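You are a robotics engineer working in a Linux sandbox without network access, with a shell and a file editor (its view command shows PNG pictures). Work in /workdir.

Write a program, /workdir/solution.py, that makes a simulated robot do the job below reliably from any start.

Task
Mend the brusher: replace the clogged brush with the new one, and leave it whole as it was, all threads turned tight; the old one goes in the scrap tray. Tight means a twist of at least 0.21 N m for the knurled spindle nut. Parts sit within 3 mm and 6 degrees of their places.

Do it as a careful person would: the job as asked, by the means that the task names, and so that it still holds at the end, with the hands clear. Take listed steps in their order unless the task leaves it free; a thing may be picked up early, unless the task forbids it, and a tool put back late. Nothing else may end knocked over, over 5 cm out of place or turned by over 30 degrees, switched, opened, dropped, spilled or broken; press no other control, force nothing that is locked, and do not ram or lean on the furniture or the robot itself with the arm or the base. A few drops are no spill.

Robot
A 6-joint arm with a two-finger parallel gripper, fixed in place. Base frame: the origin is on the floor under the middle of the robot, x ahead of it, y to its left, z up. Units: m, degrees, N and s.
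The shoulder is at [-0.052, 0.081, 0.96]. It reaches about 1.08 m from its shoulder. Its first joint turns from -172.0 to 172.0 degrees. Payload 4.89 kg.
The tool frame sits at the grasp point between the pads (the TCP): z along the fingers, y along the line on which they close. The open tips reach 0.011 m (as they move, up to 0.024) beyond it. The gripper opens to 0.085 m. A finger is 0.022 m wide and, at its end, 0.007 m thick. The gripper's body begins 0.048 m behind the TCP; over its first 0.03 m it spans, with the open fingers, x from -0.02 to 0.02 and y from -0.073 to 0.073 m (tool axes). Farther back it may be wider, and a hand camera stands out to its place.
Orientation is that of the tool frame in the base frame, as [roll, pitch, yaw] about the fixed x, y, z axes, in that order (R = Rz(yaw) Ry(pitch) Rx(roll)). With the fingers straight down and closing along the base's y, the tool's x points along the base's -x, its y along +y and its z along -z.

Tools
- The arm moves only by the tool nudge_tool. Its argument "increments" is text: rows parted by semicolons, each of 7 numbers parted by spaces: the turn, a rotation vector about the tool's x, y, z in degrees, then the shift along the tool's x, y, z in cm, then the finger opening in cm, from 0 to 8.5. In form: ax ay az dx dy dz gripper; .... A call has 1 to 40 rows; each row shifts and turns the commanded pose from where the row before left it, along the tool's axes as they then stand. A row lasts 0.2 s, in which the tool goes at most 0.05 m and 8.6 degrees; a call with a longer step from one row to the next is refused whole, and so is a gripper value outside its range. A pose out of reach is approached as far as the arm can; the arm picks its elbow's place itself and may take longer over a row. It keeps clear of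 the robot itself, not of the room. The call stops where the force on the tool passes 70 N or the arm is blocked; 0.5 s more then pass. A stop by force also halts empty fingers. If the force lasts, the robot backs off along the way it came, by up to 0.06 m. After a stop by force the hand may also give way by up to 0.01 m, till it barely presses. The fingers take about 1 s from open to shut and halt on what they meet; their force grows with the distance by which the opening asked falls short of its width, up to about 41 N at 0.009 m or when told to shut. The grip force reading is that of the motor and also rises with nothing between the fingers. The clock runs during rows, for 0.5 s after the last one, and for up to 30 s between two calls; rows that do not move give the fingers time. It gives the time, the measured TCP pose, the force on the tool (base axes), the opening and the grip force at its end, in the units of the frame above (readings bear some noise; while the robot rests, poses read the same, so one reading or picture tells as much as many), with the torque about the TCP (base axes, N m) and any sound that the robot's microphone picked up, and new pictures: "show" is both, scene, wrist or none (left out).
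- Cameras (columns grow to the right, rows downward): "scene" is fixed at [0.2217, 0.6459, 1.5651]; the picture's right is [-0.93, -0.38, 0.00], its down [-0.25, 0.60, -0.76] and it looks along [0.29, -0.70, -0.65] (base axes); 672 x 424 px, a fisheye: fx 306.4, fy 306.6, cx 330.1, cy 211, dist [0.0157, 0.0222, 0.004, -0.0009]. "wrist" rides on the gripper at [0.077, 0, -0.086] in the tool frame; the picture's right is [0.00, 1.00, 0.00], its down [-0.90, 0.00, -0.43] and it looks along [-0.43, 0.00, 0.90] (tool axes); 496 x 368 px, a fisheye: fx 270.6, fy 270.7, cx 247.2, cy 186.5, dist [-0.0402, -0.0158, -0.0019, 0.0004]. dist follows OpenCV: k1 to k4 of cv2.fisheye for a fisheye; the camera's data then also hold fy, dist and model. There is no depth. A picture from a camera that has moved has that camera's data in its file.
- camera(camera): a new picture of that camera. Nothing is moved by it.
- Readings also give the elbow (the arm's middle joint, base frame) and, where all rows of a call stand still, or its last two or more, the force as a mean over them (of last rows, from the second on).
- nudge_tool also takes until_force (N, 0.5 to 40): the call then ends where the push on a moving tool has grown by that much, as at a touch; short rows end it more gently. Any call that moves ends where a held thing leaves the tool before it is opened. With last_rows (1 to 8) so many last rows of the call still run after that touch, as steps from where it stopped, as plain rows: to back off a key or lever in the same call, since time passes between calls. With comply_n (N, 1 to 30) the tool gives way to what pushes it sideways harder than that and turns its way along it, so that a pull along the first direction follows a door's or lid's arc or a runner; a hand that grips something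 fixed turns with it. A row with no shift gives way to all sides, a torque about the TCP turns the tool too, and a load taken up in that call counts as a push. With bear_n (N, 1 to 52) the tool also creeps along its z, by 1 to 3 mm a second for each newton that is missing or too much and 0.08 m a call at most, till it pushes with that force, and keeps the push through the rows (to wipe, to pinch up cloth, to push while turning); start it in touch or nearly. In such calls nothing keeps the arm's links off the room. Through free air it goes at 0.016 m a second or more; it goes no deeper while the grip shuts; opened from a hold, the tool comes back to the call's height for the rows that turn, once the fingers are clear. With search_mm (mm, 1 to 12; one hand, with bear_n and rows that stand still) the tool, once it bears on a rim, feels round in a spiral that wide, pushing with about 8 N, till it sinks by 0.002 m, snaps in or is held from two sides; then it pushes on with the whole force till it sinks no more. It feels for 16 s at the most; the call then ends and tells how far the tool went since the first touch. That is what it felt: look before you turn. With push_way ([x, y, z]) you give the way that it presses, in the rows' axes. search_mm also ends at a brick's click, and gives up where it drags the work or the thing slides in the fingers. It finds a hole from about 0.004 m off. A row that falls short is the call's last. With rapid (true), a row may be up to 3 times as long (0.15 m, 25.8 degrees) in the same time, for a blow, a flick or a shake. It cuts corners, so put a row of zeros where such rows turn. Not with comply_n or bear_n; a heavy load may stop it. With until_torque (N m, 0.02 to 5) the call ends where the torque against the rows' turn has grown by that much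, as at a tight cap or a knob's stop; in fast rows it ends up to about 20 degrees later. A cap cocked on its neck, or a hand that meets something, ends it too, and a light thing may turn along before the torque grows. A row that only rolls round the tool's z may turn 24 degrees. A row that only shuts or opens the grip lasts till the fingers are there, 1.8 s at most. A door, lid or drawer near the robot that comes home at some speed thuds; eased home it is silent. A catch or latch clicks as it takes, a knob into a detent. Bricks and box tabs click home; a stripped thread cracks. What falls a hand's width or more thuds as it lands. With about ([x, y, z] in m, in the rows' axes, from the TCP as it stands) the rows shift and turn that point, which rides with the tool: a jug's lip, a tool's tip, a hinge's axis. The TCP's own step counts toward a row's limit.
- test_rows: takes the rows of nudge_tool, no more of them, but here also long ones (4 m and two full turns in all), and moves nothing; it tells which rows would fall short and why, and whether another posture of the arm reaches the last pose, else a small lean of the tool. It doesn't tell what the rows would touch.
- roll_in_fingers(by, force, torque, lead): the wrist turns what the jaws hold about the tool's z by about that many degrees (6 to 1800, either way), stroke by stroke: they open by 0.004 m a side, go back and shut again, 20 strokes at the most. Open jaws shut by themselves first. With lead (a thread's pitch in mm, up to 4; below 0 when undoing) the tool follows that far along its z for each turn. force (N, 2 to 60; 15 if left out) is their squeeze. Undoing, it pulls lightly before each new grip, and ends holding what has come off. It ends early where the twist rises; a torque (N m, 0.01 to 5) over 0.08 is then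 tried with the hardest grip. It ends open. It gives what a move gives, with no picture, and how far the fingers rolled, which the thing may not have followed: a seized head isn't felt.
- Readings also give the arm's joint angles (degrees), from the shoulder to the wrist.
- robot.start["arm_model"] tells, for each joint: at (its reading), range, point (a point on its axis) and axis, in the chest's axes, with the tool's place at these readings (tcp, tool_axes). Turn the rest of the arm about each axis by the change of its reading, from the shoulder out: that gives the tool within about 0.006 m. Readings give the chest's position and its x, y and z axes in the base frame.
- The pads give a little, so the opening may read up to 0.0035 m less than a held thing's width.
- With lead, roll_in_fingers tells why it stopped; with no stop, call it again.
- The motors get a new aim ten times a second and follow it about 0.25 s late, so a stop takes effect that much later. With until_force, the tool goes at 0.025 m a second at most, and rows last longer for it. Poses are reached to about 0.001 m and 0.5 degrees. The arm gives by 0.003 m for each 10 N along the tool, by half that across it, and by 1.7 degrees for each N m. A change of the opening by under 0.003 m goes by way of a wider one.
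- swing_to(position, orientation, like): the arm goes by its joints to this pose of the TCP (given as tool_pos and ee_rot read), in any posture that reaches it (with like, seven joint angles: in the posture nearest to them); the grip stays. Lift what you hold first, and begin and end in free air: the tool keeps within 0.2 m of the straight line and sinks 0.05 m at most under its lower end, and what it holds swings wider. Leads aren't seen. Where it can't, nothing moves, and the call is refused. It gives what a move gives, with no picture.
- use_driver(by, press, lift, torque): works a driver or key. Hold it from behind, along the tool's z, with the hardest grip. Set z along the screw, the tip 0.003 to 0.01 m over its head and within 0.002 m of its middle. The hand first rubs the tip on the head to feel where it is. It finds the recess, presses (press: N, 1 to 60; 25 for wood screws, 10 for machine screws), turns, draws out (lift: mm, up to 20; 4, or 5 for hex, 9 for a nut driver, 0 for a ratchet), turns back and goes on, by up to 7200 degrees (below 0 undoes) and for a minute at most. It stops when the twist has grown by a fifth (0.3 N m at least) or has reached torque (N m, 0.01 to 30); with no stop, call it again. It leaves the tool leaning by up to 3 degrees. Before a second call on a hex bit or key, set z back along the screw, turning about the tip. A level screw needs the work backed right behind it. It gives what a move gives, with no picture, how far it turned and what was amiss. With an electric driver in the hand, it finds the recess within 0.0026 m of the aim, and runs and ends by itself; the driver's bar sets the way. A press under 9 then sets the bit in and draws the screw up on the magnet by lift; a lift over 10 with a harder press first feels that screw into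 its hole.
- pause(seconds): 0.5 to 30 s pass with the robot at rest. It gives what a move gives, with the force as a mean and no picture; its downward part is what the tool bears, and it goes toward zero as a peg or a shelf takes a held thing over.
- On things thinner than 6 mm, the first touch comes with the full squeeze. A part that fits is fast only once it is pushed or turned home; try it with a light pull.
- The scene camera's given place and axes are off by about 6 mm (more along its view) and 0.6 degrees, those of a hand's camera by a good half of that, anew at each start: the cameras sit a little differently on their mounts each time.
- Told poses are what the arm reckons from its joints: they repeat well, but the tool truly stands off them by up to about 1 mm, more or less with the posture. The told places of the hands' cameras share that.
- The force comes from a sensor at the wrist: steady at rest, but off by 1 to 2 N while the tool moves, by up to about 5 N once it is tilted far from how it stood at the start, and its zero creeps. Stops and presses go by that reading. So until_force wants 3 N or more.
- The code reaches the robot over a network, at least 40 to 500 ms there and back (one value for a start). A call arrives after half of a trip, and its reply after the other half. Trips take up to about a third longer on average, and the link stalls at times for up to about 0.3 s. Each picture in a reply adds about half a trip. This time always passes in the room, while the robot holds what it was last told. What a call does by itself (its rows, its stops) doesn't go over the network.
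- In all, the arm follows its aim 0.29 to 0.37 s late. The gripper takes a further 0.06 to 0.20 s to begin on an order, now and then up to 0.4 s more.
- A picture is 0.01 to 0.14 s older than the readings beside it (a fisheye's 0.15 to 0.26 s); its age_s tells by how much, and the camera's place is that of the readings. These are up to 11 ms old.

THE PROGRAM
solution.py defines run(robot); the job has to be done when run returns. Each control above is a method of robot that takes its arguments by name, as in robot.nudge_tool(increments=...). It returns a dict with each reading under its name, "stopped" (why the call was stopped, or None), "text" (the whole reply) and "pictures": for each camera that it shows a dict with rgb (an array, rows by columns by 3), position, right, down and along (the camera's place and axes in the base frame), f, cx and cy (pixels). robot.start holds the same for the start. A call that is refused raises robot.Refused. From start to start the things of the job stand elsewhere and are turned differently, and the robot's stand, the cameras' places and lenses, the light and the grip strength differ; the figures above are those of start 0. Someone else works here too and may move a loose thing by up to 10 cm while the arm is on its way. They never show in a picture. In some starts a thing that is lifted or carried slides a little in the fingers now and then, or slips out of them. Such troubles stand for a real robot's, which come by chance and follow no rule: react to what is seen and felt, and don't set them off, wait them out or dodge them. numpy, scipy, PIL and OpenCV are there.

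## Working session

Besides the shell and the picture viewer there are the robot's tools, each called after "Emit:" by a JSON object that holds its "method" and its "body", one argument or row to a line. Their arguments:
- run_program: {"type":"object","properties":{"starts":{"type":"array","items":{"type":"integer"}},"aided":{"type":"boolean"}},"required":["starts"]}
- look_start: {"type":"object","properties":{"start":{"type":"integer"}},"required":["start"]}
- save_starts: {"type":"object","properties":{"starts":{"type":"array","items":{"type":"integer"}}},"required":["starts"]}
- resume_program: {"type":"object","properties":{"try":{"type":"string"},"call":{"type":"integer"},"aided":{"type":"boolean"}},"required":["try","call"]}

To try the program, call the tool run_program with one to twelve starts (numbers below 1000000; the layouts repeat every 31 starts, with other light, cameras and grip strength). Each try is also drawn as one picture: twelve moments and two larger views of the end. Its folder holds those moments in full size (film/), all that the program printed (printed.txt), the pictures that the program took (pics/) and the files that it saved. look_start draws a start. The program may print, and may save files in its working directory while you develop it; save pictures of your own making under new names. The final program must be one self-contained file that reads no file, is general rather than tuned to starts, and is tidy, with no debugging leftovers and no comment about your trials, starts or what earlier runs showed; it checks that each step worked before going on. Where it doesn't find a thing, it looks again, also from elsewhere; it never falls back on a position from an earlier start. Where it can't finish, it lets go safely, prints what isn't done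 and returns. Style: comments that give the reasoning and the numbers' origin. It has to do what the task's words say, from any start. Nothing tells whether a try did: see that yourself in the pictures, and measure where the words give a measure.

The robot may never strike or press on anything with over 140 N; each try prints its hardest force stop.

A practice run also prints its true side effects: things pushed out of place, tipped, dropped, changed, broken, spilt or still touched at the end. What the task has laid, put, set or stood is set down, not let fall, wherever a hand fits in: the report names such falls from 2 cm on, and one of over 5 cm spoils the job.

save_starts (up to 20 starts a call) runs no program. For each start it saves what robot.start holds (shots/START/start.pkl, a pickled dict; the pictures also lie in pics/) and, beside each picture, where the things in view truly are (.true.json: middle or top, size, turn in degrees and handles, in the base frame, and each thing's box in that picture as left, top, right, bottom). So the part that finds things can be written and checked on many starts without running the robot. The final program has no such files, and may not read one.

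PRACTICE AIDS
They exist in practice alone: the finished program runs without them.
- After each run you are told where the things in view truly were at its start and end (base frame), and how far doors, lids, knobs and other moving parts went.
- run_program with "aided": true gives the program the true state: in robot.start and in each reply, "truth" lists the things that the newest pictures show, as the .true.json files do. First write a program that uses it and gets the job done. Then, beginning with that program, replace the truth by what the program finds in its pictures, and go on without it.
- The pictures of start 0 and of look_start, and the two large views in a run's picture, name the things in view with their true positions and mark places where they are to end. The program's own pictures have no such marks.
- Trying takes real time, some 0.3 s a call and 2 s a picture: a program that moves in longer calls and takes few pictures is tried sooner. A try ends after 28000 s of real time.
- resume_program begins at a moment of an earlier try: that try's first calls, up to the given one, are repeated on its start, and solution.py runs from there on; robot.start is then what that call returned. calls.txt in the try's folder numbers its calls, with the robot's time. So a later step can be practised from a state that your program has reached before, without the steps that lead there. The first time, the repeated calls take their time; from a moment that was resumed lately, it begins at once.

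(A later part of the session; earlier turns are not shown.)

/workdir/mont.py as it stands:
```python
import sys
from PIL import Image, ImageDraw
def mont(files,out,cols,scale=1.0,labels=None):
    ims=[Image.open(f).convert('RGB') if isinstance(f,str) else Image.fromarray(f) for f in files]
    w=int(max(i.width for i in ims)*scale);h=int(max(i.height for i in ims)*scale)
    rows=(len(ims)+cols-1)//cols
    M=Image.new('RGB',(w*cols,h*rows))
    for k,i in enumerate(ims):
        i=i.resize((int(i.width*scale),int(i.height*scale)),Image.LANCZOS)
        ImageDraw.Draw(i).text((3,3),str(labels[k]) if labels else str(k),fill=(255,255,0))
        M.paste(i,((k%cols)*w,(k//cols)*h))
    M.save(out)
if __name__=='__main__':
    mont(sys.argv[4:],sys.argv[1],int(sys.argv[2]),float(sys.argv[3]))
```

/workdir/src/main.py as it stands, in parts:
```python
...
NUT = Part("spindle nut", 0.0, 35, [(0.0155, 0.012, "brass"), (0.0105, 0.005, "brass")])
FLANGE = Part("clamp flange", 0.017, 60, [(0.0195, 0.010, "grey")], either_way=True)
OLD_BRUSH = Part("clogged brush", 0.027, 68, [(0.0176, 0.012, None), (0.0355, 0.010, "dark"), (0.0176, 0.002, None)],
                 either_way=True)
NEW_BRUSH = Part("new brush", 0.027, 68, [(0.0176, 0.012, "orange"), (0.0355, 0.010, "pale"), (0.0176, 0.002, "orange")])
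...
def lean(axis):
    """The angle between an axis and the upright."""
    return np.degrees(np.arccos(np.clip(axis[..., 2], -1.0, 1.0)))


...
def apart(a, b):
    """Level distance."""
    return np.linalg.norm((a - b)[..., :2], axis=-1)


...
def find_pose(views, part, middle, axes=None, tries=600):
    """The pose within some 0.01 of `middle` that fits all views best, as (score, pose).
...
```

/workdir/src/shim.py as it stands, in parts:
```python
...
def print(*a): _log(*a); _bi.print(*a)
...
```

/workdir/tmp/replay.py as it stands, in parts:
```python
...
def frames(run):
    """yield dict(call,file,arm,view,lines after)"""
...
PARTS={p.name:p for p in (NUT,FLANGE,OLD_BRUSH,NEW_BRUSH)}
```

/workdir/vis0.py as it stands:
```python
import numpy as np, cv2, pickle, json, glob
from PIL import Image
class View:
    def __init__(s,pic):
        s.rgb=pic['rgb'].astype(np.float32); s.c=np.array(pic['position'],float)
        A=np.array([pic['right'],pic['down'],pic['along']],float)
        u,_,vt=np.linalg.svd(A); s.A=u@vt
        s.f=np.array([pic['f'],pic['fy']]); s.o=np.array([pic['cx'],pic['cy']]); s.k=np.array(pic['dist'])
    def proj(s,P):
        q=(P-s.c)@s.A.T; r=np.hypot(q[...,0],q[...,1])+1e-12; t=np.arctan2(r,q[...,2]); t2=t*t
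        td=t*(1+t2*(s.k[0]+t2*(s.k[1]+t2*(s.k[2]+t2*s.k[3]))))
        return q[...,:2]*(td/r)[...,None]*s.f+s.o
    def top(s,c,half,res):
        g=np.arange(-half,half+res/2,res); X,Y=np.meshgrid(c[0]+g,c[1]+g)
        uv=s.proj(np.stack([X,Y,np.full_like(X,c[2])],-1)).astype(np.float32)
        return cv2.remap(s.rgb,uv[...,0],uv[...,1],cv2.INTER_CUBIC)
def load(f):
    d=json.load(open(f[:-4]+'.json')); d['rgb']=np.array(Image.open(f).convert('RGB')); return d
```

```bash
cd /workdir && sed -n 900,1300p src/main.py; cat src/shim.py; cat tmp/juggle.py; cat tmp/j.sh; cat build.sh
```

```text
        something; else least where the hand has 0.015 of room, is upright and points outward."""
        arm, axes, gap = self.arm, tool_axes(headings, tilts), min(width + PLAY, OPEN)
        housings, reached = arm.wrist(places, axes)
        reached &= arm.wrist(places + (self.spindle[2] + TRAVEL - places[:, 2:]) * UP, axes)[1]
        outline = np.vstack([fingertips(gap), hand_outline(gap)])
        points = np.hstack([places[:, None] + outline @ axes.transpose(0, 2, 1), housings])
        girth = np.r_[np.zeros(4), np.full(len(outline) - 4, 0.003), 0.07, 0.06, 0.06]
        height, offset = points[..., 2] - self.bench, points - self.spindle
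        posts = [(self.spindle, radius, NUT_OVER_BENCH - depth)    # spindle, its collar, and the body with the lock pin
                 for radius, depth in ((0.006, 0.0), (0.021, 0.051), (0.056, 0.06))]
        for other, (middle, axis) in self.seen.items():
            if other is not part:
                posts += [(middle + along * axis, radius, middle[2] + along * axis[2] + extent - self.bench)
                          for radius, along, extent in zip(other.radii, other.offsets, other.extents(axis))]
        gaps = [np.maximum(apart(points, middle) - radius, height - top) for middle, radius, top in posts]
        gaps.append(height + (girth == 0))                          # the bench, which the fingertips may graze
        gaps.append(0.5 - offset @ way(self.outward - 70))          # the wall at the bench's end
        if self.tray is not None:
            gaps.append(np.maximum(abs(self.tray.beyond_rim(points)), height - TRAY_HEIGHT))
        room = (np.min(gaps, 0) - girth).min(1)
        # The square foot plate and the leaning leaflet are known only roughly, so they cost but don't forbid.
        plate = (0.09 - apart(points, self.spindle)) * (height < 0.009)
        leaflet = offset @ way(self.outward + 20) + girth - 0.11 - height / 2.2
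        cost = (20 * ramp(room, 0.015, 0.0) ** 2 + 1000 * np.maximum(plate, leaflet).max(1).clip(0)
                + 0.3 * abs(tilts) + 0.02 * abs(headings - arm.outward(places)))
        return np.where(reached & (room > 0), cost, np.inf)

    def grips(self, part, tilts):
        """The ways to take a part as it lies, as (cost, grip), the best first.

        A grip goes across the first cylinder, or across the bristles where they cover the hub. A part that
        stands on its edge can also be taken by its faces.
        """
        middle, axis = self.seen[part]
        facing = np.degrees(np.arctan2(axis[1], axis[0])) if abs(axis[2]) < 1 else self.arm.outward(middle)
        headings, tilts = self.postures(middle, facing, tilts)
        axes = tool_axes(headings, tilts)
        askew, found = abs(axes[..., 1] @ axis), []
        held = 0 if axis[2] > 0.8 else part.radii.argmax()
        for width, centre, fits in ((2 * part.radii[held], middle + part.offsets[held] * axis, askew < 0.22),
                                    (part.height, middle, askew > 0.98)):
            places = centre - (tip_length(width) - BITE) * axes[..., 2]
            # The fingertips stay 0.0015 above the bristles and above whatever the part rests on.
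            floors = [(axis, centre @ axis - part.lengths[0] / 2)] if part.radii[held] < part.radius else []
            for normal, level in floors + [(UP, middle[2] - part.below(axis))]:
                lowest = places @ normal + (fingertips(width) @ (normal @ axes).T).min(0)
                places = places + (level + 0.0015 - lowest).clip(0)[:, None] * normal
            costs = self.rate(part, width, places, headings, tilts) + 40 * np.minimum(askew, 1 - askew)
            for closing in self.missed:
                costs += 40 * (abs(axes[..., 1] @ closing) > 0.9)
            found += [(costs[i], Grip(places[i], headings[i], tilts[i], width)) for i in np.nonzero(fits & (costs < np.inf))[0]]
        return sorted(found, key=lambda rated: rated[0])

    @staticmethod
    def gripped(part, pose, place, axes):
        """A part's pose in the tool frame once the fingers have shut: they centre it and set it square."""
        middle, axis = axes.T @ (pose.middle - place), axes.T @ pose.axis
        return Pose(middle * [1, 0, 1], unit(axis * ([0, 1, 0] if abs(axis[1]) > 0.7 else [1, 0, 1])))

    def landing(self, part, in_hand, width, heading, spot):
        """The best posture for setting a held part down at `spot`, as (cost, grip).

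        Best is upright, then a lean from which it rights itself. Failing that it stands on its edge, with its top
        to the robot: from there one more turn of the slanting hand sets it upright. Last comes upside down.
        """
        headings, tilts = self.postures(spot, self.arm.outward(spot), TILTS)
        axes = tool_axes(headings, tilts)
        axis, reach = axes @ in_hand.axis, axes @ in_hand.middle
        drop = np.maximum(part.below(axis) - reach[:, 2], -(fingertips(width) @ axes[:, 2].T).min(0))
        places = spot - reach * [1, 1, 0] + drop[:, None] * UP
        angle = np.minimum(lean(axis), lean(-axis)) if part.either_way else lean(axis)
        costs = self.rate(part, width, places, headings, tilts) + 0.03 * abs(headings - heading) + np.select(
            [angle <= part.rights, abs(angle - 90) < 6, angle > 150],
            [angle, 140 + 30 * (axis @ way(self.arm.outward(spot))), 420 - angle], 400)
        best = costs.argmin()
        return costs[best], Grip(places[best], headings[best], tilts[best], width)

    def choose_grip(self, part, spot):
        """The grip that is best for taking a part and setting it down at `spot`, the two together."""
        least, best, tried = np.inf, None, set()
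        for cost, grip in self.grips(part, [0.0] if self.on_spindle(part) else TILTS):
            in_hand = self.gripped(part, self.seen[part], grip.place, tool_axes(grip.heading, grip.tilt))
            attitude = tuple((25 * in_hand.axis).round())
            if cost < least and attitude not in tried:
                tried.add(attitude)
                cost += self.landing(part, in_hand, grip.width, grip.heading, spot)[0]
                if cost < least:
                    least, best = cost, grip
        if best is None:
            self.fallen.add(part)
            raise Mishap(f"the hand can't get at the {part.name}")
        return best

    # ---- handling

    def held_pose(self):
        return Pose(self.arm.place + self.arm.axes @ self.in_hand.middle, self.arm.axes @ self.in_hand.axis)

    def check_held(self):
        if self.held and not self.arm.holds(self.width):
            raise Mishap(f"the {self.held.name} slipped out")

    def take(self, part, grip):
        """Shut the fingers on a part. A loose one gets a last look from close by, as it may just have been moved."""
        arm, pose, place = self.arm, self.seen[part], grip.place
        above = max(0.035, part.below(pose.axis) + 0.02) * UP
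        self.go_over(place, grip.heading, grip.tilt)
        if not self.on_spindle(part):
            arm.move(place + above, grip.heading, grip.tilt, speed=0.1)
            if part in self.fallen:
                score, now = find_pose([arm.look()], part, pose.middle, [pose.axis], tries=100)
                now = pose if score > 0.1 and apart(now.middle, pose.middle) < 0.008 else None
            else:
                now = self.spot_upright(arm.look(), part, pose.middle, 0.012)
            if now is None:
                raise Mishap(f"the {part.name} is no longer where it was")
            place, pose = place + now.middle - pose.middle, now
        elif part is NUT:
            arm.turn_to(self.outward - SWING)
        arm.fingers(grip.width + PLAY)
        arm.move(place + above - 0.012 * UP)
        self.width = grip.width
        # Beside the foot plate a fingertip may land on it, and still reach the part's upper half.
        if not arm.feel(place[2], 5.0, 0.003) or arm.place[2] < place[2] + (0.008 if part in self.fallen else 0.002):
            arm.fingers(grip.width - SQUEEZE)
        if not arm.holds(grip.width):
            self.missed.append(arm.axes[:, 1])
            self.fallen.add(part)
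            raise Mishap(f"the fingers missed the {part.name}")
        self.held, self.in_hand, self.missed = part, self.gripped(part, pose, arm.place, arm.axes), []
        if self.on_spindle(part) and part is NUT:
            self.unscrew()

    def lift(self):
        """Raise the held part to the travelling height. Along the spindle that goes by feel."""
        arm, part = self.arm, self.held
        middle, axis = self.held_pose()
        left = self.spindle[2] + 0.01 - middle[2] + part.below(axis)
        if apart(middle, self.spindle) < 0.01 and left > 0 and arm.feel(arm.aim[2] + left, 20.0, 0.004):
            self.release()
            raise Mishap(f"the {part.name} sticks on the spindle")
        self.rise()
        self.check_held()

    def release(self):
        self.seen[self.held], self.held = self.held_pose(), None
        self.withdraw()

    def withdraw(self):
        """Open the fingers just enough to be free, rise, and only then open them wide."""
        self.arm.fingers(self.width + PLAY)
        self.rise()
        self.arm.fingers(OPEN)

    def set_down(self, spot):
        """Lower the held part onto the surface at `spot` until it bears, and let go."""
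        arm, part = self.arm, self.held
        cost, (place, heading, tilt, _) = self.landing(part, self.in_hand, self.width, arm.heading, spot)
        if cost == np.inf:
            raise Mishap(f"no room to set the {part.name} down")
        self.go_over(place, heading, tilt)
        arm.move(place + (TRAY_HEIGHT + 0.012) * UP, heading, tilt, speed=0.1)
        self.check_held()
        # A part that has slid in the fingers bears early, by 0.012 at most.
        if not arm.feel(place[2] - 0.008) or arm.place[2] > place[2] + 0.012:
            raise Mishap(f"the {part.name} didn't come down where it should")
        self.check_held()
        upright = lean(self.held_pose().axis) < 15
        self.release()
        (self.fallen.discard if upright else self.fallen.add)(part)

    # ---- the thread

    def pulls_free(self):
        """Pull the held nut with 10 N. On the thread it stays where it is."""
        start = self.arm.place[2]
        self.arm.feel(start + 0.007, 10.0, 0.0015)
        return self.arm.place[2] > start + 0.003

    def note_nut(self, rise):
        self.seen[NUT] = NUT.upright(self.spindle + np.clip(rise, 0.0, THREAD) * UP)

    def stroke(self, angle, **options):
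        """Turn the nut clockwise, following its pitch. Returns whether its twist cut the stroke short."""
        arm, start = self.arm, self.arm.heading
        stopped = arm.roll(angle, angle / 360 * PITCH, **options)
        self.note_nut(NUT.top(self.seen[NUT])[2] - self.spindle[2] + (arm.heading - start) / 360 * PITCH)
        if stopped and "torque" not in stopped:
            raise Mishap(stopped)
        return bool(stopped)

    def fresh_grip(self, heading):
        """Let go of the threaded nut, wind the wrist back and grip again, square and on the spindle's axis.
        Returns the wrist's torque reading without a load."""
        arm, pose = self.arm, self.seen[NUT]
        arm.fingers(self.width + 0.012)
        arm.turn_to(heading)
        arm.move(pose.middle + (NUT.offsets[0] + tip_length(self.width) - BITE) * UP, heading, 0)
        unloaded = arm.reading["ft_torque"][2]
        arm.fingers(self.width - SQUEEZE)
        self.in_hand = self.gripped(NUT, pose, arm.place, arm.axes)
        self.check_held()
        return unloaded

    def unscrew(self):
        for _ in range(12):    # the thread is 5 to 6 turns long, which makes 7 strokes
            self.stroke(-2 * SWING)
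            if self.pulls_free():
                return
            self.fresh_grip(self.outward - SWING)
        self.release()
        raise GaveUp("the nut doesn't come off")

    def tighten(self):
        """Turn the seated nut on in small steps. Returns whether it is tight.

        Only the twist that stays at rest counts: in motion friction doubles it. It grows by 0.018 N m a degree
        until the pads slip on the knurl, between 0.3 and 0.5 N m. The job asks for 0.21.
        """
        arm, twists = self.arm, []
        unloaded = self.fresh_grip(self.outward + SWING)
        while len(twists) < (36 if max(twists, default=0) > 0.06 else 12) and sum(t > 0.3 for t in twists) < 3:
            self.stroke(3.0)
            arm.wait(0.5)
            twists.append(arm.reading["ft_torque"][2] - unloaded)
        print("TWISTS", np.round(twists, 2))
        return sum(twist > 0.24 for twist in twists) >= 2

    # ---- putting together

    def put_on_spindle(self, part, heading):
        """Take a part that stands ready and start it on the spindle. Returns the TCP's height at the tip."""
        arm = self.arm
        self.take(part, self.grips(part, [0.0])[0][1])
        # The fingers shift it as they shut. That is measured while its height is sure: later it may slide down.
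        view = arm.look()
        matches = match_rings(view, part, part.top(self.held_pose()), 0.006)
        top = centre_on_edges(view, part, matches[0][1]) if matches else None
        if top is not None:
            print("INHAND", part.name, np.round(1000 * arm.axes.T @ (top - part.top(self.held_pose())), 1))
            self.in_hand = self.gripped(part, part.upright(top), arm.place, arm.axes)
        self.lift()
        self.go_over(self.spindle, heading)
        place = self.spindle + part.height / 2 * UP - tool_axes(heading) @ self.in_hand.middle
        for over in (0.016, 0.012):    # the second move makes up for what the first one missed
            arm.move(place + over * UP, heading, 0)
        self.check_held()
        if arm.feel(place[2] - 0.005, 5.0):
            arm.seek_hole()
        self.check_held()
        return place[2]

    def is_seated(self, part):
        """Press on the part with the fingertips, one each side of the spindle, and so feel its height."""
        arm, gap = self.arm, 0.019
        seated = self.spindle + (tip_length(gap) - part.seat) * UP
        self.seen[part] = part.upright(self.spindle - part.seat * UP)
        self.go_over(self.spindle, self.outward)
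        arm.fingers(gap)
        arm.move(at_height(seated, self.spindle[2] + tip_length(gap) + 0.015))
        touched = arm.feel(seated[2] - 0.01, 10.0)
        off = arm.place[2] - seated[2]
        print("SEAT", part.name, round(1000 * off, 1))
        self.withdraw()
        if not touched or abs(off) > 0.0025:
            self.fallen.add(part)
            raise Mishap(f"the {part.name} is not on its seat")
        return True

    # ---- the steps: each looks how things stand, and returns True or does one more thing toward its aim

    def look_over(self, part):
        """Take nothing apart before the new brush and the tray are found."""
        self.locate(part)
        self.find_tray()
        return True

    def lay_ready(self, part):
        """The part stands upright on the bench, where the upright hand can take it."""
        pose = self.locate(part)
        if (part not in self.fallen and not self.on_spindle(part) and self.floor_under(pose.middle) == self.bench
                and self.grips(part, [0.0])):
            return True
        spot = self.free_spot(part)
        self.take(part, self.choose_grip(part, spot))
        self.lift()
        self.set_down(spot)
        return False

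    def scrap(self, part):
        """The part lies in the tray."""
        tray, pose = self.find_tray(), self.locate(part)
        if tray.beyond_rim(pose.middle) < 0.008 - part.radius and self.over_floor(part, pose) < 0.005:
            return True
        self.take(part, self.choose_grip(part, tray.floor))
        self.lift()
        self.set_down(self.find_tray().floor)
        return False

    def fit(self, part):
        """Brush or flange sits on its seat."""
        if not self.lay_ready(part):
            return False
        arm = self.arm
        at_tip = self.put_on_spindle(part, self.outward)
        arm.feel(at_tip - part.height - part.seat - 0.01, 15.0)    # a close bore rubs with over 5 N
        self.check_held()
        if arm.place[2] > at_tip - 0.012:
            raise Mishap(f"the {part.name} doesn't go on the spindle")
        self.release()
        return self.is_seated(part)

    def screw_on(self, part):
        """The nut is down on the flange, and tight."""
        if not self.lay_ready(part):
            return False
        arm, heading = self.arm, self.outward + SWING
        at_tip = self.put_on_spindle(part, heading)
        arm.feel(at_tip - 0.012)
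        self.note_nut(THREAD)
        if not self.stroke(2 * SWING, bear_n=8, until_torque=0.15):    # the thread takes only under a push
            arm.ease()
        self.check_held()
        if self.pulls_free():
            raise Mishap("the nut doesn't take the thread")
        for _ in range(14):
            self.fresh_grip(heading)
            if self.stroke(2 * SWING, step=24.0 if NUT.top(self.seen[NUT])[2] > self.spindle[2] + 0.002 else 10.0,
                           until_torque=0.15) and self.tighten():
                self.release()
                return self.is_seated(part)
        self.release()
        raise GaveUp("the nut doesn't get tight")

    # ---- the whole

    def clear_hand(self):
        """After a mishap: note what was lost, set down what is still held, and get clear."""
        arm, part = self.arm, self.held
        arm.wait(2.0)    # what fell comes to rest
        if part and arm.holds(self.width):
            self.lift()
            self.set_down(self.free_spot(part))
        elif part:
            self.fallen.add(part)
            self.release()
        else:
            self.withdraw()

    def keep_trying(self, step, part):
        troubled = False
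        for _ in range(16):    # righting a fallen part takes up to four rounds
            try:
                if troubled:
                    self.clear_hand()
                troubled = False
                if step(part):
                    return
            except Mishap as mishap:
                print(f"Trying again: {mishap}.")
                troubled = True
        raise GaveUp(f"too many mishaps with the {part.name}")

    def let_go(self):
        """End with an empty hand: if there is no free place, the part is set on whatever lies under it."""
        try:
            self.clear_hand()
        except (Mishap, GaveUp):
            if self.held:
                self.arm.feel(self.bench)
                self.release()


def run(robot):
    job = Job(robot)
    steps = [("find the new brush and the tray", job.look_over, NEW_BRUSH),
             ("take the nut off", job.lay_ready, NUT),
             ("take the flange off", job.lay_ready, FLANGE),
             ("lay the clogged brush in the tray", job.scrap, OLD_BRUSH),
             ("fit the new brush", job.fit, NEW_BRUSH),
             ("fit the flange", job.fit, FLANGE),
             ("screw the nut on tight", job.screw_on, NUT),
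             ("see that the clogged brush is still in the tray", job.scrap, OLD_BRUSH)]
    try:
        job.find_spindle()
        while steps:
            job.keep_trying(*steps[0][1:])
            del steps[0]
        print("Done: the new brush is fitted, the nut is tight and the clogged brush is in the tray.")
    except (Mishap, GaveUp, robot.Refused) as reason:
        print(f"Stopped: {reason}. Not done: {'; '.join(step[0] for step in steps)}.")
        if job.spindle is not None:
            try:
                job.let_go()
            except (Mishap, robot.Refused) as trouble:
                print(f"The hand could not get clear: {trouble}.")


# ======================= practice shim (not part of the final program)
import traceback as _tb, pickle as _pk
import builtins as _bi
_F = open('log.txt', 'w')
def _log(*a): _bi.print(*a, file=_F, flush=True)
def print(*a): _log(*a); _bi.print(*a)
_NAMES = {'knurled spindle nut': 'nut', 'clamp flange': 'fl', 'clogged brush': 'old', 'new brush': 'new', 'scrap tray': 'tray'}
class _Robot:
    def __init__(s, r): s.r = r; s.start = r.start; s.Refused = r.Refused; s.n = 0; s.t = 0; s.last = r.start; s.truth = {}
    def __getattr__(s, name):
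        f = getattr(s.r, name)
        def g(**k):
            s.n += 1
            out = f(**k)
            if 'tool_pos' in out: s.last = out
            r = s.last
            if name == 'camera':
                ch = []
                for t in out.get('truth', []):
                    if t['name'] in _NAMES and 'centre' in t:
                        v = (t.get('centre') or t.get('top'), t.get('yaw'), t.get('tilt'))
                        if s.truth.get(t['name']) != v: ch.append(f"{_NAMES[t['name']]} {v[0]} y{v[1]} t{v[2]}")
                        s.truth[t['name']] = v
                _log(f"  #{s.n} pic", '; '.join(ch))
            else:
                o = {a: b for a, b in k.items() if a != 'increments'}
                snd = [l for l in out['text'].split('\n') if 'sound' in l or 'heard' in l or 'micro' in l]
                _log(f"  #{s.n} t={r['clock']} n={k.get('increments', '').count(';') + 1} {o or ''} p={r['tool_pos']} e={r['ee_rot']} F={r['force']} T={r['ft_torque']} g={r['finger_gap']}/{r['finger_force']} j6={r['joint angles'][-1]}", (out['stopped'] or '')[:110], snd or '')
            return out
        return g
def _short(x):
    if isinstance(x, Part): return x.name
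    if isinstance(x, Tray): return f'tray{np.round(x.middle, 4)}'
    if isinstance(x, np.ndarray): return str(np.round(x, 4))
    if isinstance(x, (float, np.floating)): return f'{x:.4f}'
    if isinstance(x, tuple): return '(' + ','.join(map(_short, x)) + ')'
    if isinstance(x, (View, list, Job)): return ''
    return str(x)
def _trace(owner, name, pre=False):
    f = getattr(owner, name) if not isinstance(owner, dict) else owner[name]
    def g(*a, **k):
        if pre: _log('>>', name, *map(_short, a))
        out = f(*a, **k)
        if not pre: _log('<<', name, *map(_short, a), '->', _short(out))
        if name == 'solve_spindle': _log('   spindle', np.round(a[0].spindle, 4), 'mount', np.round(a[0].arm.mount[:3] * 1000, 1), np.round(np.degrees(a[0].arm.mount[3:]), 2))
        return out
    if isinstance(owner, dict): owner[name] = g
    else: setattr(owner, name, g)
for _n in ('find_brusher', 'find_part', 'find_tray'): _trace(globals(), _n)
for _n in ('solve_spindle', 'choose_grip', 'free_spot', 'pulls_free', 'spot_fallen', 'locate'): _trace(Job, _n)
for _n in ('lay_ready', 'scrap', 'fit', 'screw_on', 'tighten', 'take', 'set_down', 'clear_hand', 'put_on_spindle', 'is_seated', 'look_round', 'spot_fallen'):
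    _trace(Job, _n, True)
_fp = find_pose
def find_pose(views, part, middle, *a, **k):
    out = _fp(views, part, middle, *a, **k)
    if len(views) > 1 or out[0] > 0.06 or a: _log('   pose', len(views), part.name, f'{out[0]:.2f}', np.round(out[1].middle, 4), np.round(out[1].axis, 2), f'{lean(out[1].axis):.0f}')
    return out
_run = run
def run(robot):
    r = _Robot(robot)
    try: _run(r); print('END clock', r.last['clock'], 'calls', r.n)
    except Exception: print('CRASH', _tb.format_exc())

def _run(robot, ROUNDS=9):
    job = Job(robot); arm = job.arm
    job.find_spindle()
    rng = np.random.default_rng(int(1e6 * job.spindle[0]) % 10000)
    for step, part in ((job.look_over, NEW_BRUSH), (job.lay_ready, NUT), (job.lay_ready, FLANGE), (job.scrap, OLD_BRUSH)):
        job.keep_trying(step, part)
    parts = [NUT, FLANGE, NEW_BRUSH, FLANGE, NUT, NEW_BRUSH, OLD_BRUSH]
    for k in range(ROUNDS):
        if not parts: break
        part = parts[k % len(parts)]
        try:
            job.locate(part)
            job.take(part, job.grips(part, [0.0])[0][1]); job.lift()
            while True:
                spot = job.near_spindle(rng.uniform(-0.11, 0.04), rng.uniform(-0.2, 0.12))
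                z = job.bench + rng.uniform(0.07, 0.2); tilt = rng.uniform(-55, 55); heading = job.outward + rng.uniform(-150, 150)
                if job.rate(part, 0.085, at_height(spot, z - 0.03)[None], np.array([heading]), np.array([tilt]))[0] < 30: break
            job.go_over(spot, heading, tilt); arm.move(at_height(spot, z), heading, tilt)
            _log('DROP', part.name, np.round(spot, 3), round(z, 3), round(tilt))
            arm.fingers(OPEN); job.fallen.add(part); job.release(); arm.wait(2.0)
        except Mishap as m:
            print('mishap in drop', m); job.clear_hand()
        try:
            n0 = robot.n
            job.keep_trying(job.scrap if part is OLD_BRUSH else job.lay_ready, part)
            _log('READY', part.name, robot.n - n0)
        except GaveUp as g:
            print('GAVE UP', g); job.let_go(); parts = [p for p in parts if p is not part]; job.seen.pop(part, None)
#!/bin/sh
# condensed log
grep -v "^  #.* t=\|pic *$\|pose 1 \|<< find_\|solve_sp\|   spindle \|look_round\|>> lay_ready\|<< locate\|free_spot\|>> take\|>> set_down\|>> spot_fallen\|pulls_free" /workdir/runs/$1/log.txt | sed 's/spindle nut/nut/; s/clamp flange/fl/; s/new brush/new/; s/clogged brush/old/; s/  */ /g' | cut -c1-${2:-170}
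#!/bin/sh
cd /workdir; cat src/main.py src/shim.py "$@" > solution.py; python3 -c "import ast;ast.parse(open('solution.py').read())"
```

```bash
cd /workdir && ls runs/ | tail -5; ls runs/023 | head; ls runs/023/* | head -30; cat tmp/replay.py; cat shots/0/pics/*wrist.true.json 2>/dev/null | head -60; ls shots/0 shots/0/pics
```

```text
022_start0
022_start2
023_start1
023_start3
023_start6
import sys,re,glob,json,numpy as np,pickle
sys.path[:0]=['/workdir','/workdir/src']
import main
from main import *
from vis0 import load
from mont import mont
def frames(run):
    """yield dict(call,file,arm,view,lines after)"""
    import os
    L=open(f'/workdir/runs/{run}/'+('log.txt' if os.path.exists(f'/workdir/runs/{run}/log.txt') else 'printed.txt')).read().split('\n')
    fs=sorted(glob.glob(f'/workdir/runs/{run}/pics/*.png')); fs=[f for f in fs if not f.split('/')[-1].startswith('000_')]
    st=int(run.split('start')[1])%31
    class R: start=pickle.load(open(f'/workdir/shots/{st}/start.pkl','rb'))
    R.start=dict(R.start); R.start['pictures']={'wrist':load(f'/workdir/runs/{run}/pics/000_wrist.png')}
    arm=Arm(R); k=0; spindle=None
    for i,l in enumerate(L):
        m=re.search(r'p=(\[.*?\]) e=(\[.*?\]).* g=([\d.]+)',l)
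        if m: arm.reading={'tool_pos':eval(m[1]),'ee_rot':eval(m[2]),'finger_gap':float(m[3])}
        m=re.match(r'   spindle \[(.*?)\] mount \[(.*?)\] \[(.*?)\]',l)
        if m: spindle=np.array(m[1].split(),float); arm.mount=np.r_[np.array(m[2].split(),float)/1000,np.radians(np.array(m[3].split(),float))]
        m=re.match(r'\s+#(\d+) pic',l)
        if m:
            f=fs[k];k+=1
            if 'wrist' in f: yield dict(call=int(m[1]),file=f,arm=arm,get=lambda f=f: arm.look(load(f)),line=l,next=L[i+1],spindle=spindle)
PARTS={p.name:p for p in (NUT,FLANGE,OLD_BRUSH,NEW_BRUSH)}
{"time_s": 0.0, "things": [{"name": "new brush", "centre": [0.773, 0.413, 0.752], "size": [0.071, 0.071, 0.024], "yaw": -49.0, "tilt": 0, "foot_top_z": [0.74, 0.764], "box": [201, 290, 215, 308]}, {"name": "clamp flange", "centre": [0.67, 0.458, 0.861], "size": [0.04, 0.038, 0.01], "yaw": -45.0, "tilt": 0, "foot_top_z": [0.856, 0.866], "box": [218, 302, 236, 313]}, {"name": "knurled spindle nut", "centre": [0.67, 0.458, 0.874], "size": [0.032, 0.03, 0.017], "yaw": -45.0, "tilt": 0, "foot_top_z": [0.866, 0.883], "box": [220, 308, 235, 320]}, {"name": "clogged brush", "centre": [0.67, 0.458, 0.844], "size": [0.071, 0.071, 0.024], "yaw": -45.0, "tilt": 0, "foot_top_z": [0.832, 0.856], "box": [211, 290, 243, 311]}, {"name": "scrap tray", "top": [0.565, 0.684, 0.744], "size": [0.13, 0.11], "yaw": -6.0}, {"name": "blue plug", "centre": [0.246, 0.671, 0.747], "size": [0.014, 0.016, 0.044], "yaw": -45.0, "tilt": 90, "foot_top_z": [0.74, 0.754], "box": [326, 94, 346, 113]}]}shots/0:
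pics
start.pkl

shots/0/pics:
000_scene.json
000_scene.png
000_scene.true.json
000_wrist.json
000_wrist.png
000_wrist.true.jsonls: cannot access 'runs/023': No such file or directory
ls: cannot access 'runs/023/*': No such file or directory
```

```bash
cd /workdir && ls runs/023_start1 runs/023_start1/pics | head -40; cat mont.py; cat vis0.py | head -40
```

```text
runs/023_start1:
calls.txt
film
film.png
log.txt
pics
printed.txt
solution.py

runs/023_start1/pics:
000_scene.json
000_scene.png
000_wrist.json
000_wrist.png
002_wrist.json
002_wrist.png
005_wrist.json
005_wrist.png
009_wrist.json
009_wrist.png
014_wrist.json
014_wrist.png
019_wrist.json
019_wrist.png
024_wrist.json
024_wrist.png
029_wrist.json
029_wrist.png
038_wrist.json
038_wrist.png
040_wrist.json
040_wrist.png
043_wrist.json
043_wrist.png
045_wrist.json
045_wrist.png
1004_wrist.json
1004_wrist.png
1008_wrist.json
1008_wrist.png
import sys
from PIL import Image, ImageDraw
def mont(files,out,cols,scale=1.0,labels=None):
    ims=[Image.open(f).convert('RGB') if isinstance(f,str) else Image.fromarray(f) for f in files]
    w=int(max(i.width for i in ims)*scale);h=int(max(i.height for i in ims)*scale)
    rows=(len(ims)+cols-1)//cols
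    M=Image.new('RGB',(w*cols,h*rows))
    for k,i in enumerate(ims):
        i=i.resize((int(i.width*scale),int(i.height*scale)),Image.LANCZOS)
        ImageDraw.Draw(i).text((3,3),str(labels[k]) if labels else str(k),fill=(255,255,0))
        M.paste(i,((k%cols)*w,(k//cols)*h))
    M.save(out)
if __name__=='__main__':
    mont(sys.argv[4:],sys.argv[1],int(sys.argv[2]),float(sys.argv[3]))
import numpy as np, cv2, pickle, json, glob
from PIL import Image
class View:
    def __init__(s,pic):
        s.rgb=pic['rgb'].astype(np.float32); s.c=np.array(pic['position'],float)
        A=np.array([pic['right'],pic['down'],pic['along']],float)
        u,_,vt=np.linalg.svd(A); s.A=u@vt
        s.f=np.array([pic['f'],pic['fy']]); s.o=np.array([pic['cx'],pic['cy']]); s.k=np.array(pic['dist'])
    def proj(s,P):
        q=(P-s.c)@s.A.T; r=np.hypot(q[...,0],q[...,1])+1e-12; t=np.arctan2(r,q[...,2]); t2=t*t
        td=t*(1+t2*(s.k[0]+t2*(s.k[1]+t2*(s.k[2]+t2*s.k[3]))))
        return q[...,:2]*(td/r)[...,None]*s.f+s.o
    def top(s,c,half,res):
        g=np.arange(-half,half+res/2,res); X,Y=np.meshgrid(c[0]+g,c[1]+g)
        uv=s.proj(np.stack([X,Y,np.full_like(X,c[2])],-1)).astype(np.float32)
        return cv2.remap(s.rgb,uv[...,0],uv[...,1],cv2.INTER_CUBIC)
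def load(f):
    d=json.load(open(f[:-4]+'.json')); d['rgb']=np.array(Image.open(f).convert('RGB')); return d
```

```bash
cd /workdir && python3 mont.py tmp/m.png 3 1.0 runs/023_start1/pics/009_wrist.png runs/023_start1/pics/014_wrist.png runs/023_start1/pics/024_wrist.png runs/023_start3/pics/009_wrist.png runs/023_start3/pics/014_wrist.png runs/023_start3/pics/024_wrist.png; sed -i 's/fs=sorted(glob.glob(f.\/workdir\/runs\/{run}\/pics\/\*.png.))/fs=sorted(glob.glob(f"\/workdir\/runs\/{run}\/pics\/*.png"),key=lambda f:int(f.split("\/")[-1].split("_")[0]))/' tmp/replay.py; grep -n "fs=sorted" tmp/replay.py
```

```text
11:    fs=sorted(glob.glob(f"/workdir/runs/{run}/pics/*.png"),key=lambda f:int(f.split("/")[-1].split("_")[0])); fs=[f for f in fs if not f.split('/')[-1].startswith('000_')]Traceback (most recent call last):
  File "/workdir/mont.py", line 14, in <module>
    mont(sys.argv[4:],sys.argv[1],int(sys.argv[2]),float(sys.argv[3]))
    ~~~~^^^^^^^^^^^^^^^^^^^^^^^^^^^^^^^^^^^^^^^^^^^^^^^^^^^^^^^^^^^^^^
  File "/workdir/mont.py", line 4, in mont
    ims=[Image.open(f).convert('RGB') if isinstance(f,str) else Image.fromarray(f) for f in files]
         ~~~~~~~~~~^^^
    fp = builtins.open(filename, "rb")
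FileNotFoundError: [Errno 2] No such file or directory: 'runs/023_start3/pics/009_wrist.png'
```

View /workdir/tmp/m.png

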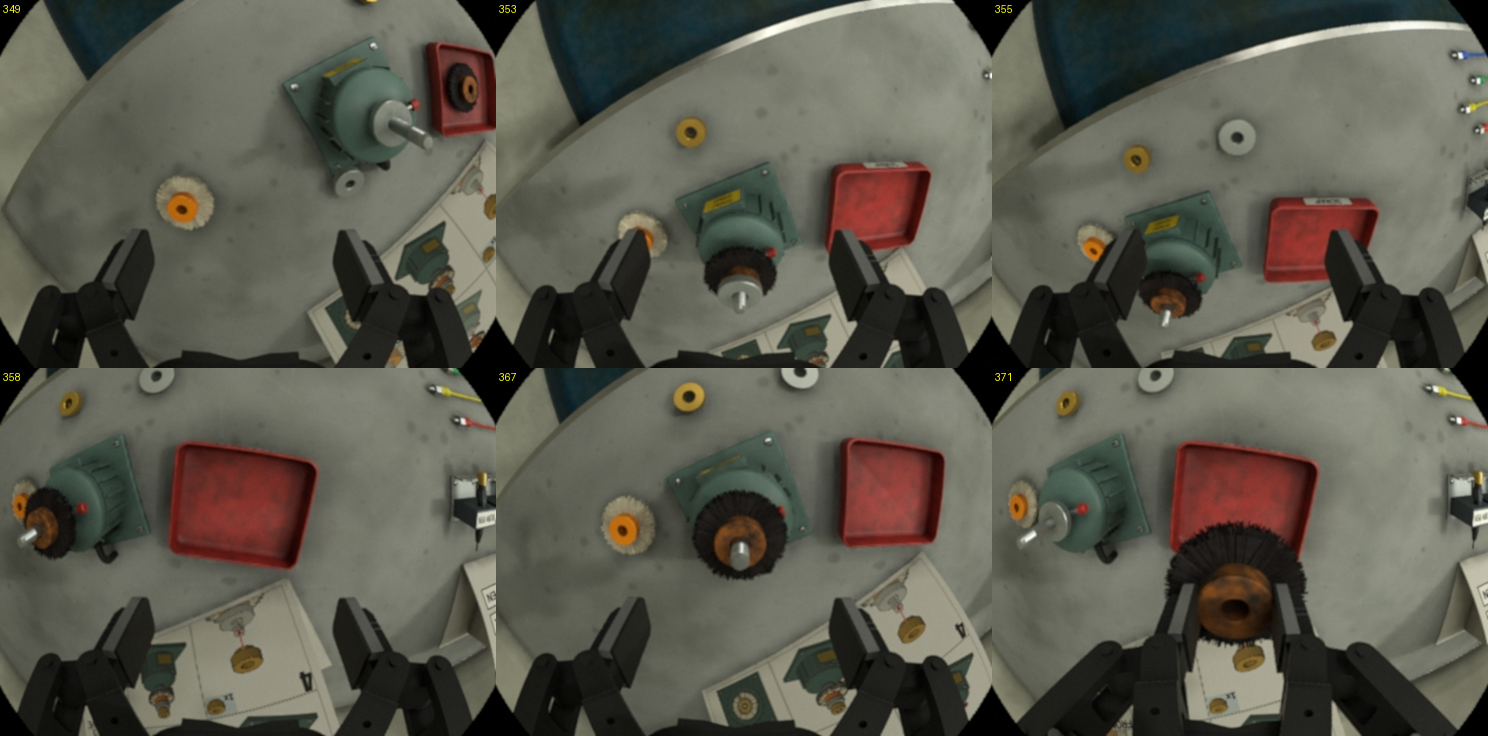

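```bash
cd /workdir && python3 - <<'E'
import re,glob,numpy as np
for f in sorted(glob.glob('runs/02[23]_start*/log.txt')):
    L=open(f).read().split('\n'); ones=[]
    for l in L:
        if l.startswith('>> spot_fallen'): ones=[]
        m=re.match(r'   pose (\d) (.*?) ([\d.]+) \[(.*?)\] \[(.*?)\] (\d+)',l)
        if not m: continue
        p=np.array(m[4].split(),float)
        if m[1]=='1': ones.append((float(m[3]),p,int(m[6])))
        elif float(m[3])>(0.36 if 'fl' in m[2] else 0.15):
            near=[(s,a) for s,q,a in ones if np.linalg.norm((q-p)[:2])<0.015]
            far=sorted([(s,a) for s,q,a in ones if np.linalg.norm((q-p)[:2])>=0.015],reverse=True)[:3]
            print(f[5:15],m[2][-6:],m[3],'lean',m[6],'z',p[2],'1v',sorted(near,reverse=True)[:2],'others',far)
E
```

```text
022_start0  brush 0.25 lean 2 z 0.8435 1v [(0.29, 2), (0.19, 164)] others [(0.08, 138)]
022_start0  brush 0.26 lean 2 z 0.8436 1v [(0.28, 2), (0.2, 19)] others [(0.08, 141)]
022_start0  brush 0.25 lean 1 z 0.8435 1v [(0.3, 3), (0.22, 17)] others [(0.09, 139)]
022_start0  brush 0.25 lean 1 z 0.8434 1v [(0.29, 3), (0.22, 12)] others [(0.07, 138)]
022_start2  brush 0.18 lean 1 z 0.8416 1v [(0.25, 9)] others [(0.25, 78), (0.13, 104), (0.12, 72)]
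022_start2  brush 0.25 lean 3 z 0.843 1v [(0.28, 2), (0.2, 159)] others [(0.09, 138)]
022_start2  brush 0.26 lean 3 z 0.843 1v [(0.22, 178), (0.18, 19)] others [(0.09, 137)]
022_start2  brush 0.43 lean 5 z 0.7518 1v [(0.48, 9), (0.47, 9)] others []
022_start2  brush 0.27 lean 2 z 0.8426 1v [(0.31, 1), (0.21, 16)] others [(0.08, 130)]
022_start2  brush 0.28 lean 2 z 0.8427 1v [(0.28, 1), (0.18, 161)] others [(0.1, 141)]
022_start2  brush 0.28 lean 2 z 0.8424 1v [(0.28, 2), (0.17, 20)] others [(0.08, 134)]
022_start2  brush 0.27 lean 3 z 0.8424 1v [(0.3, 2), (0.17, 25)] others [(0.09, 139)]
022_start2  brush 0.26 lean 2 z 0.8427 1v [(0.29, 2), (0.19, 166)] others [(0.09, 134)]
022_start2  brush 0.27 lean 2 z 0.8425 1v [(0.29, 2), (0.17, 154)] others [(0.08, 138)]
023_start1 le nut 0.36 lean 180 z 0.7509 1v [(0.53, 2), (0.52, 6)] others []
023_start1 le nut 0.30 lean 91 z 0.7543 1v [(0.34, 89)] others [(0.19, 58)]
023_start1 flange 0.59 lean 14 z 0.7485 1v [] others [(0.55, 89), (0.46, 91), (0.42, 137)]
023_start1 flange 0.39 lean 6 z 0.8287 1v [(0.54, 174), (0.28, 133)] others [(0.51, 129), (0.5, 129), (0.46, 51)]
023_start1 flange 0.38 lean 7 z 0.829 1v [(0.4, 21), (0.32, 89)] others [(0.57, 66), (0.51, 133), (0.41, 133)]
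023_start1 flange 0.40 lean 174 z 0.8289 1v [(0.38, 173), (0.32, 89)] others [(0.56, 114), (0.49, 133), (0.42, 89)]
023_start1 flange 0.38 lean 5 z 0.8286 1v [(0.44, 166), (0.26, 92)] others [(0.51, 47), (0.49, 132), (0.49, 90)]
023_start1 flange 0.39 lean 8 z 0.8292 1v [(0.43, 165), (0.3, 90)] others [(0.57, 114), (0.5, 48), (0.44, 90)]
023_start1 flange 0.38 lean 6 z 0.8288 1v [(0.41, 17), (0.3, 89)] others [(0.57, 66), (0.51, 133), (0.43, 47)]
023_start1 flange 0.39 lean 176 z 0.8287 1v [(0.42, 9), (0.26, 112)] others [(0.51, 133), (0.42, 70), (0.42, 47)]
023_start1 flange 0.40 lean 6 z 0.8289 1v [(0.39, 177), (0.31, 89)] others [(0.57, 114), (0.51, 133), (0.45, 132)]
023_start1 flange 0.39 lean 7 z 0.8287 1v [(0.41, 15), (0.31, 90)] others [(0.57, 114), (0.51, 133), (0.45, 90)]
023_start1 flange 0.38 lean 173 z 0.8291 1v [(0.41, 6), (0.24, 69)] others [(0.51, 133), (0.49, 132), (0.43, 91)]
023_start1 flange 0.40 lean 6 z 0.8291 1v [(0.4, 172), (0.3, 89)] others [(0.52, 133), (0.43, 89), (0.43, 47)]
023_start1 flange 0.38 lean 7 z 0.8292 1v [(0.41, 11), (0.26, 87)] others [(0.57, 114), (0.51, 133), (0.43, 90)]
023_start1 flange 0.37 lean 11 z 0.8297 1v [(0.43, 170), (0.31, 91)] others [(0.57, 66), (0.51, 47), (0.46, 132)]
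023_start1 flange 0.40 lean 6 z 0.8287 1v [(0.42, 171), (0.25, 92)] others [(0.57, 66), (0.5, 133), (0.4, 89)]
023_start1 flange 0.38 lean 6 z 0.8288 1v [(0.42, 16), (0.32, 89)] others [(0.51, 133), (0.44, 133), (0.4, 89)]
023_start1 le nut 0.28 lean 91 z 0.755 1v [(0.22, 81), (0.2, 53)] others [(0.13, 115)]
023_start1  brush 0.36 lean 3 z 0.751 1v [(0.49, 10), (0.48, 9)] others []
023_start1  brush 0.41 lean 12 z 0.7545 1v [(0.58, 10), (0.28, 43)] others [(0.16, 132)]
023_start1 le nut 0.26 lean 90 z 0.7549 1v [(0.29, 27), (0.29, 27)] others [(0.08, 80)]
023_start1 le nut 0.20 lean 51 z 0.7519 1v [(0.35, 83), (0.35, 81)] others [(0.2, 118)]
023_start3 le nut 0.26 lean 91 z 0.7551 1v [(0.31, 83), (0.31, 83)] others [(0.23, 124)]
023_start3 flange 0.59 lean 1 z 0.7438 1v [(0.63, 170), (0.58, 169)] others [(0.49, 129), (0.46, 139), (0.46, 41)]
023_start3  brush 0.32 lean 19 z 0.7598 1v [(0.45, 14), (0.42, 14)] others []
023_start3  brush 0.32 lean 15 z 0.7585 1v [(0.46, 14), (0.38, 12)] others []
023_start3  brush 0.32 lean 17 z 0.7583 1v [(0.46, 14), (0.44, 13)] others []
023_start3 flange 0.60 lean 1 z 0.7443 1v [(0.7, 163), (0.55, 160)] others [(0.5, 53), (0.49, 49), (0.48, 49)]
023_start3 le nut 0.31 lean 9 z 0.7484 1v [(0.39, 1), (0.36, 2)] others [(0.09, 71)]
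023_start3  brush 0.38 lean 18 z 0.777 1v [(0.35, 18), (0.29, 21)] others [(0.13, 157), (0.09, 159)]
023_start3  brush 0.30 lean 10 z 0.7539 1v [(0.3, 163), (0.14, 47)] others [(0.33, 77), (0.16, 65), (0.13, 63)]
023_start3  brush 0.36 lean 10 z 0.7538 1v [(0.41, 10), (0.13, 43)] others [(0.16, 77), (0.15, 65), (0.11, 124)]
023_start3 le nut 0.26 lean 128 z 0.7585 1v [(0.35, 127), (0.34, 128)] others [(0.2, 119)]
023_start3 le nut 0.35 lean 7 z 0.7484 1v [(0.55, 21), (0.53, 12)] others [(0.18, 58), (0.08, 143)]
023_start3 flange 0.58 lean 1 z 0.7446 1v [(0.69, 156), (0.59, 25)] others [(0.51, 123), (0.49, 51), (0.49, 50)]
023_start6  brush 0.43 lean 179 z 0.7515 1v [(0.46, 176), (0.46, 176)] others []
023_start6  brush 0.42 lean 4 z 0.7494 1v [(0.41, 168), (0.41, 7)] others []
023_start6 flange 0.64 lean 179 z 0.7424 1v [(0.54, 177), (0.54, 176)] others [(0.53, 134), (0.53, 90), (0.51, 46)]
023_start6  brush 0.44 lean 178 z 0.751 1v [(0.44, 177), (0.43, 176)] others []
023_start6  brush 0.41 lean 3 z 0.7496 1v [(0.47, 6), (0.46, 6)] others []
023_start6  brush 0.41 lean 175 z 0.7484 1v [(0.54, 179), (0.37, 171)] others [(0.1, 60)]
023_start6  brush 0.38 lean 175 z 0.7531 1v [(0.5, 176), (0.16, 154)] others [(0.23, 108), (0.16, 76)]
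023_start6 flange 0.60 lean 3 z 0.7425 1v [(0.7, 21), (0.52, 167)] others [(0.51, 132), (0.51, 48), (0.5, 132)]
023_start6  brush 0.39 lean 11 z 0.7553 1v [(0.5, 13), (0.48, 13)] others []
023_start6 flange 0.63 lean 1 z 0.7422 1v [(0.54, 177), (0.47, 3)] others [(0.52, 40), (0.5, 94), (0.47, 57)]
023_start6  brush 0.40 lean 2 z 0.7501 1v [(0.42, 165), (0.4, 164)] others []
```

```bash
cd /workdir && nproc && cat > tmp/t12.py <<'E'
import sys,time; sys.path.insert(0,'/workdir/tmp')
from replay import *
from multiprocessing import Pool
SH={'nut':NUT,'fl':FLANGE,'old':OLD_BRUSH,'new':NEW_BRUSH}
def cases(run):
    L=open(f'/workdir/runs/{run}/log.txt').read().split('\n')
    truth={}; T={}; rounds=[]; part=None
    for i,l in enumerate(L):
        m=re.match(r'>> spot_fallen +(.*?) \[',l)
        if m: part=PARTS[m[1]]
        m=re.match(r'>> look_round +\[(.*?)\]',l)
        if m: rounds.append([part,np.array(m[1].split(),float),[]])
        m=re.match(r'\s+#(\d+) pic(.*)',l)
        if m:
            for t in re.finditer(r'(\w+) (\[.*?\]) y(\S+) t(\d+)',m[2]): truth[SH.get(t[1])]=(np.array(eval(t[2])),int(t[4]))
            if rounds and len(rounds[-1][2])<3: rounds[-1][2].append(int(m[1])); T[int(m[1])]=dict(truth)
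    want={c for r in rounds for c in r[2]}; V={}
    for f in frames(run):
        if f['call'] in want: V[f['call']]=f['get'](); sp=f['spindle']; arm=f['arm']
    seen=set()
    for part,place,calls in rounds:
        if len(calls)==3:
            key=(part.name,tuple(T[calls[-1]][part][0]),tuple(place.round(2)))
            if key not in seen:
                seen.add(key); yield run,part.name,place,[V[c] for c in calls],T[calls[-1]][part],sp,arm.outward(sp),calls
class J(Job):
    def __init__(s,sp,o): s.spindle=sp; s.o=o; s.tray=None
    outward=property(lambda s:s.o)
def one(c):
    run,name,place,views,(tp,tt),sp,o,calls=c; part=PARTS[name]; job=J(sp,o); t=time.process_time()
    clues=[]
    for v in views:
        for cl in job.clues(v,part,place):
            if all(np.linalg.norm(cl-q)>0.008 for q in clues): clues.append(cl)
    g=sorted([find_pose(views,part,cl,tries=260) for cl in clues],key=lambda x:-x[0])
    true=[round(s,2) for s,p in g if np.linalg.norm(p.middle-tp)<0.012][:1]
    false=[(round(s,2),round(float(p.middle[2]),3),int(lean(p.axis))) for s,p in g if np.linalg.norm(p.middle-tp)>=0.012][:2]
    return f"{run} {calls[0]} {name[-6:]} d={apart(tp,place):.2f} t{tt} n={len(clues)} true {true} false {false} {time.process_time()-t:.0f}s".replace('np.float64','').replace('np.float32','')
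if __name__=='__main__':
    cv2.setNumThreads(1)
    C=[c for run in sys.argv[1:] for c in cases(run)]
    C=[c for c in C if c[1]=='clamp flange']
    print(len(C))
    with Pool(4) as p:
        for r in p.imap(one,C): print(r,flush=True)
E
OMP_NUM_THREADS=1 OPENBLAS_NUM_THREADS=1 timeout 560 python3 tmp/t12.py 023_start1 023_start3 023_start6
```

```text
2
26
023_start1 257 flange d=0.09 t16 n=44 true [(0.46)] false [((0.4), 0.829, 172), ((0.37), 0.831, 163)] 18s
023_start1 269 flange d=0.08 t16 n=36 true [(0.59)] false [((0.41), 0.829, 6), ((0.39), 0.83, 17)] 14s
023_start1 281 flange d=0.07 t16 n=42 true [(0.56)] false [((0.41), 0.829, 10), ((0.41), 0.829, 168)] 17s
023_start1 295 flange d=0.17 t16 n=39 true [(0.35)] false [((0.41), 0.83, 162), ((0.33), 0.744, 54)] 16s
023_start1 307 flange d=0.05 t16 n=42 true [(0.54)] false [((0.38), 0.829, 169), ((0.36), 0.83, 16)] 17s
023_start1 319 flange d=0.08 t16 n=43 true [(0.49)] false [((0.4), 0.828, 174), ((0.37), 0.829, 14)] 17s
023_start1 333 flange d=0.24 t16 n=38 true [(0.1)] false [((0.29), 0.83, 14), ((0.28), 0.754, 99)] 15s
023_start1 345 flange d=0.02 t16 n=41 true [(0.59)] false [((0.39), 0.83, 172), ((0.34), 0.831, 159)] 16s
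023_start1 371 flange d=0.09 t16 n=41 true [(0.44)] false [((0.39), 0.829, 174), ((0.37), 0.83, 163)] 17s
023_start1 399 flange d=0.21 t16 n=39 true [] false [((0.33), 0.829, 13), ((0.27), 0.749, 93)] 16s
023_start1 411 flange d=0.29 t16 n=43 true [] false [((0.31), 0.743, 81), ((0.31), 0.743, 82)] 18s
023_start1 463 flange d=0.30 t16 n=40 true [] false [((0.32), 0.74, 81), ((0.32), 0.743, 99)] 17s
023_start1 475 flange d=0.09 t16 n=42 true [(0.42)] false [((0.4), 0.829, 174), ((0.39), 0.83, 168)] 18s
023_start1 530 flange d=0.09 t16 n=44 true [(0.42)] false [((0.39), 0.829, 172), ((0.38), 0.83, 164)] 19s
023_start1 558 flange d=0.20 t16 n=39 true [] false [((0.33), 0.83, 165), ((0.27), 0.751, 92)] 16s
023_start1 650 flange d=0.31 t16 n=42 true [] false [((0.33), 0.738, 53), ((0.31), 0.746, 99)] 18s
023_start1 754 flange d=0.23 t16 n=37 true [] false [((0.31), 0.754, 101), ((0.28), 0.829, 167)] 16s
023_start3 217 flange d=0.00 t180 n=42 true [(0.58)] false [((0.34), 0.751, 54), ((0.33), 0.753, 125)] 18s
023_start3 360 flange d=0.00 t0 n=43 true [(0.6)] false [((0.32), 0.829, 2), ((0.31), 0.829, 173)] 18s
023_start3 688 flange d=0.00 t0 n=40 true [(0.58)] false [((0.35), 0.828, 2), ((0.33), 0.829, 169)] 17s
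023_start6 375 flange d=0.46 t0 n=44 true [] false [((0.33), 0.827, 10), ((0.3), 0.742, 52)] 18s
023_start6 387 flange d=0.39 t0 n=44 true [] false [((0.42), 0.827, 175), ((0.38), 0.754, 107)] 19s
023_start6 399 flange d=0.41 t0 n=41 true [] false [((0.35), 0.756, 72), ((0.32), 0.758, 71)] 17s
023_start6 413 flange d=0.00 t0 n=38 true [(0.64)] false [((0.31), 0.744, 91), ((0.31), 0.758, 42)] 16s
023_start6 588 flange d=0.00 t0 n=35 true [(0.6)] false [((0.32), 0.748, 60), ((0.32), 0.829, 13)] 14s
023_start6 677 flange d=0.00 t180 n=44 true [(0.63)] false [((0.31), 0.751, 53), ((0.3), 0.756, 128)] 17s
```

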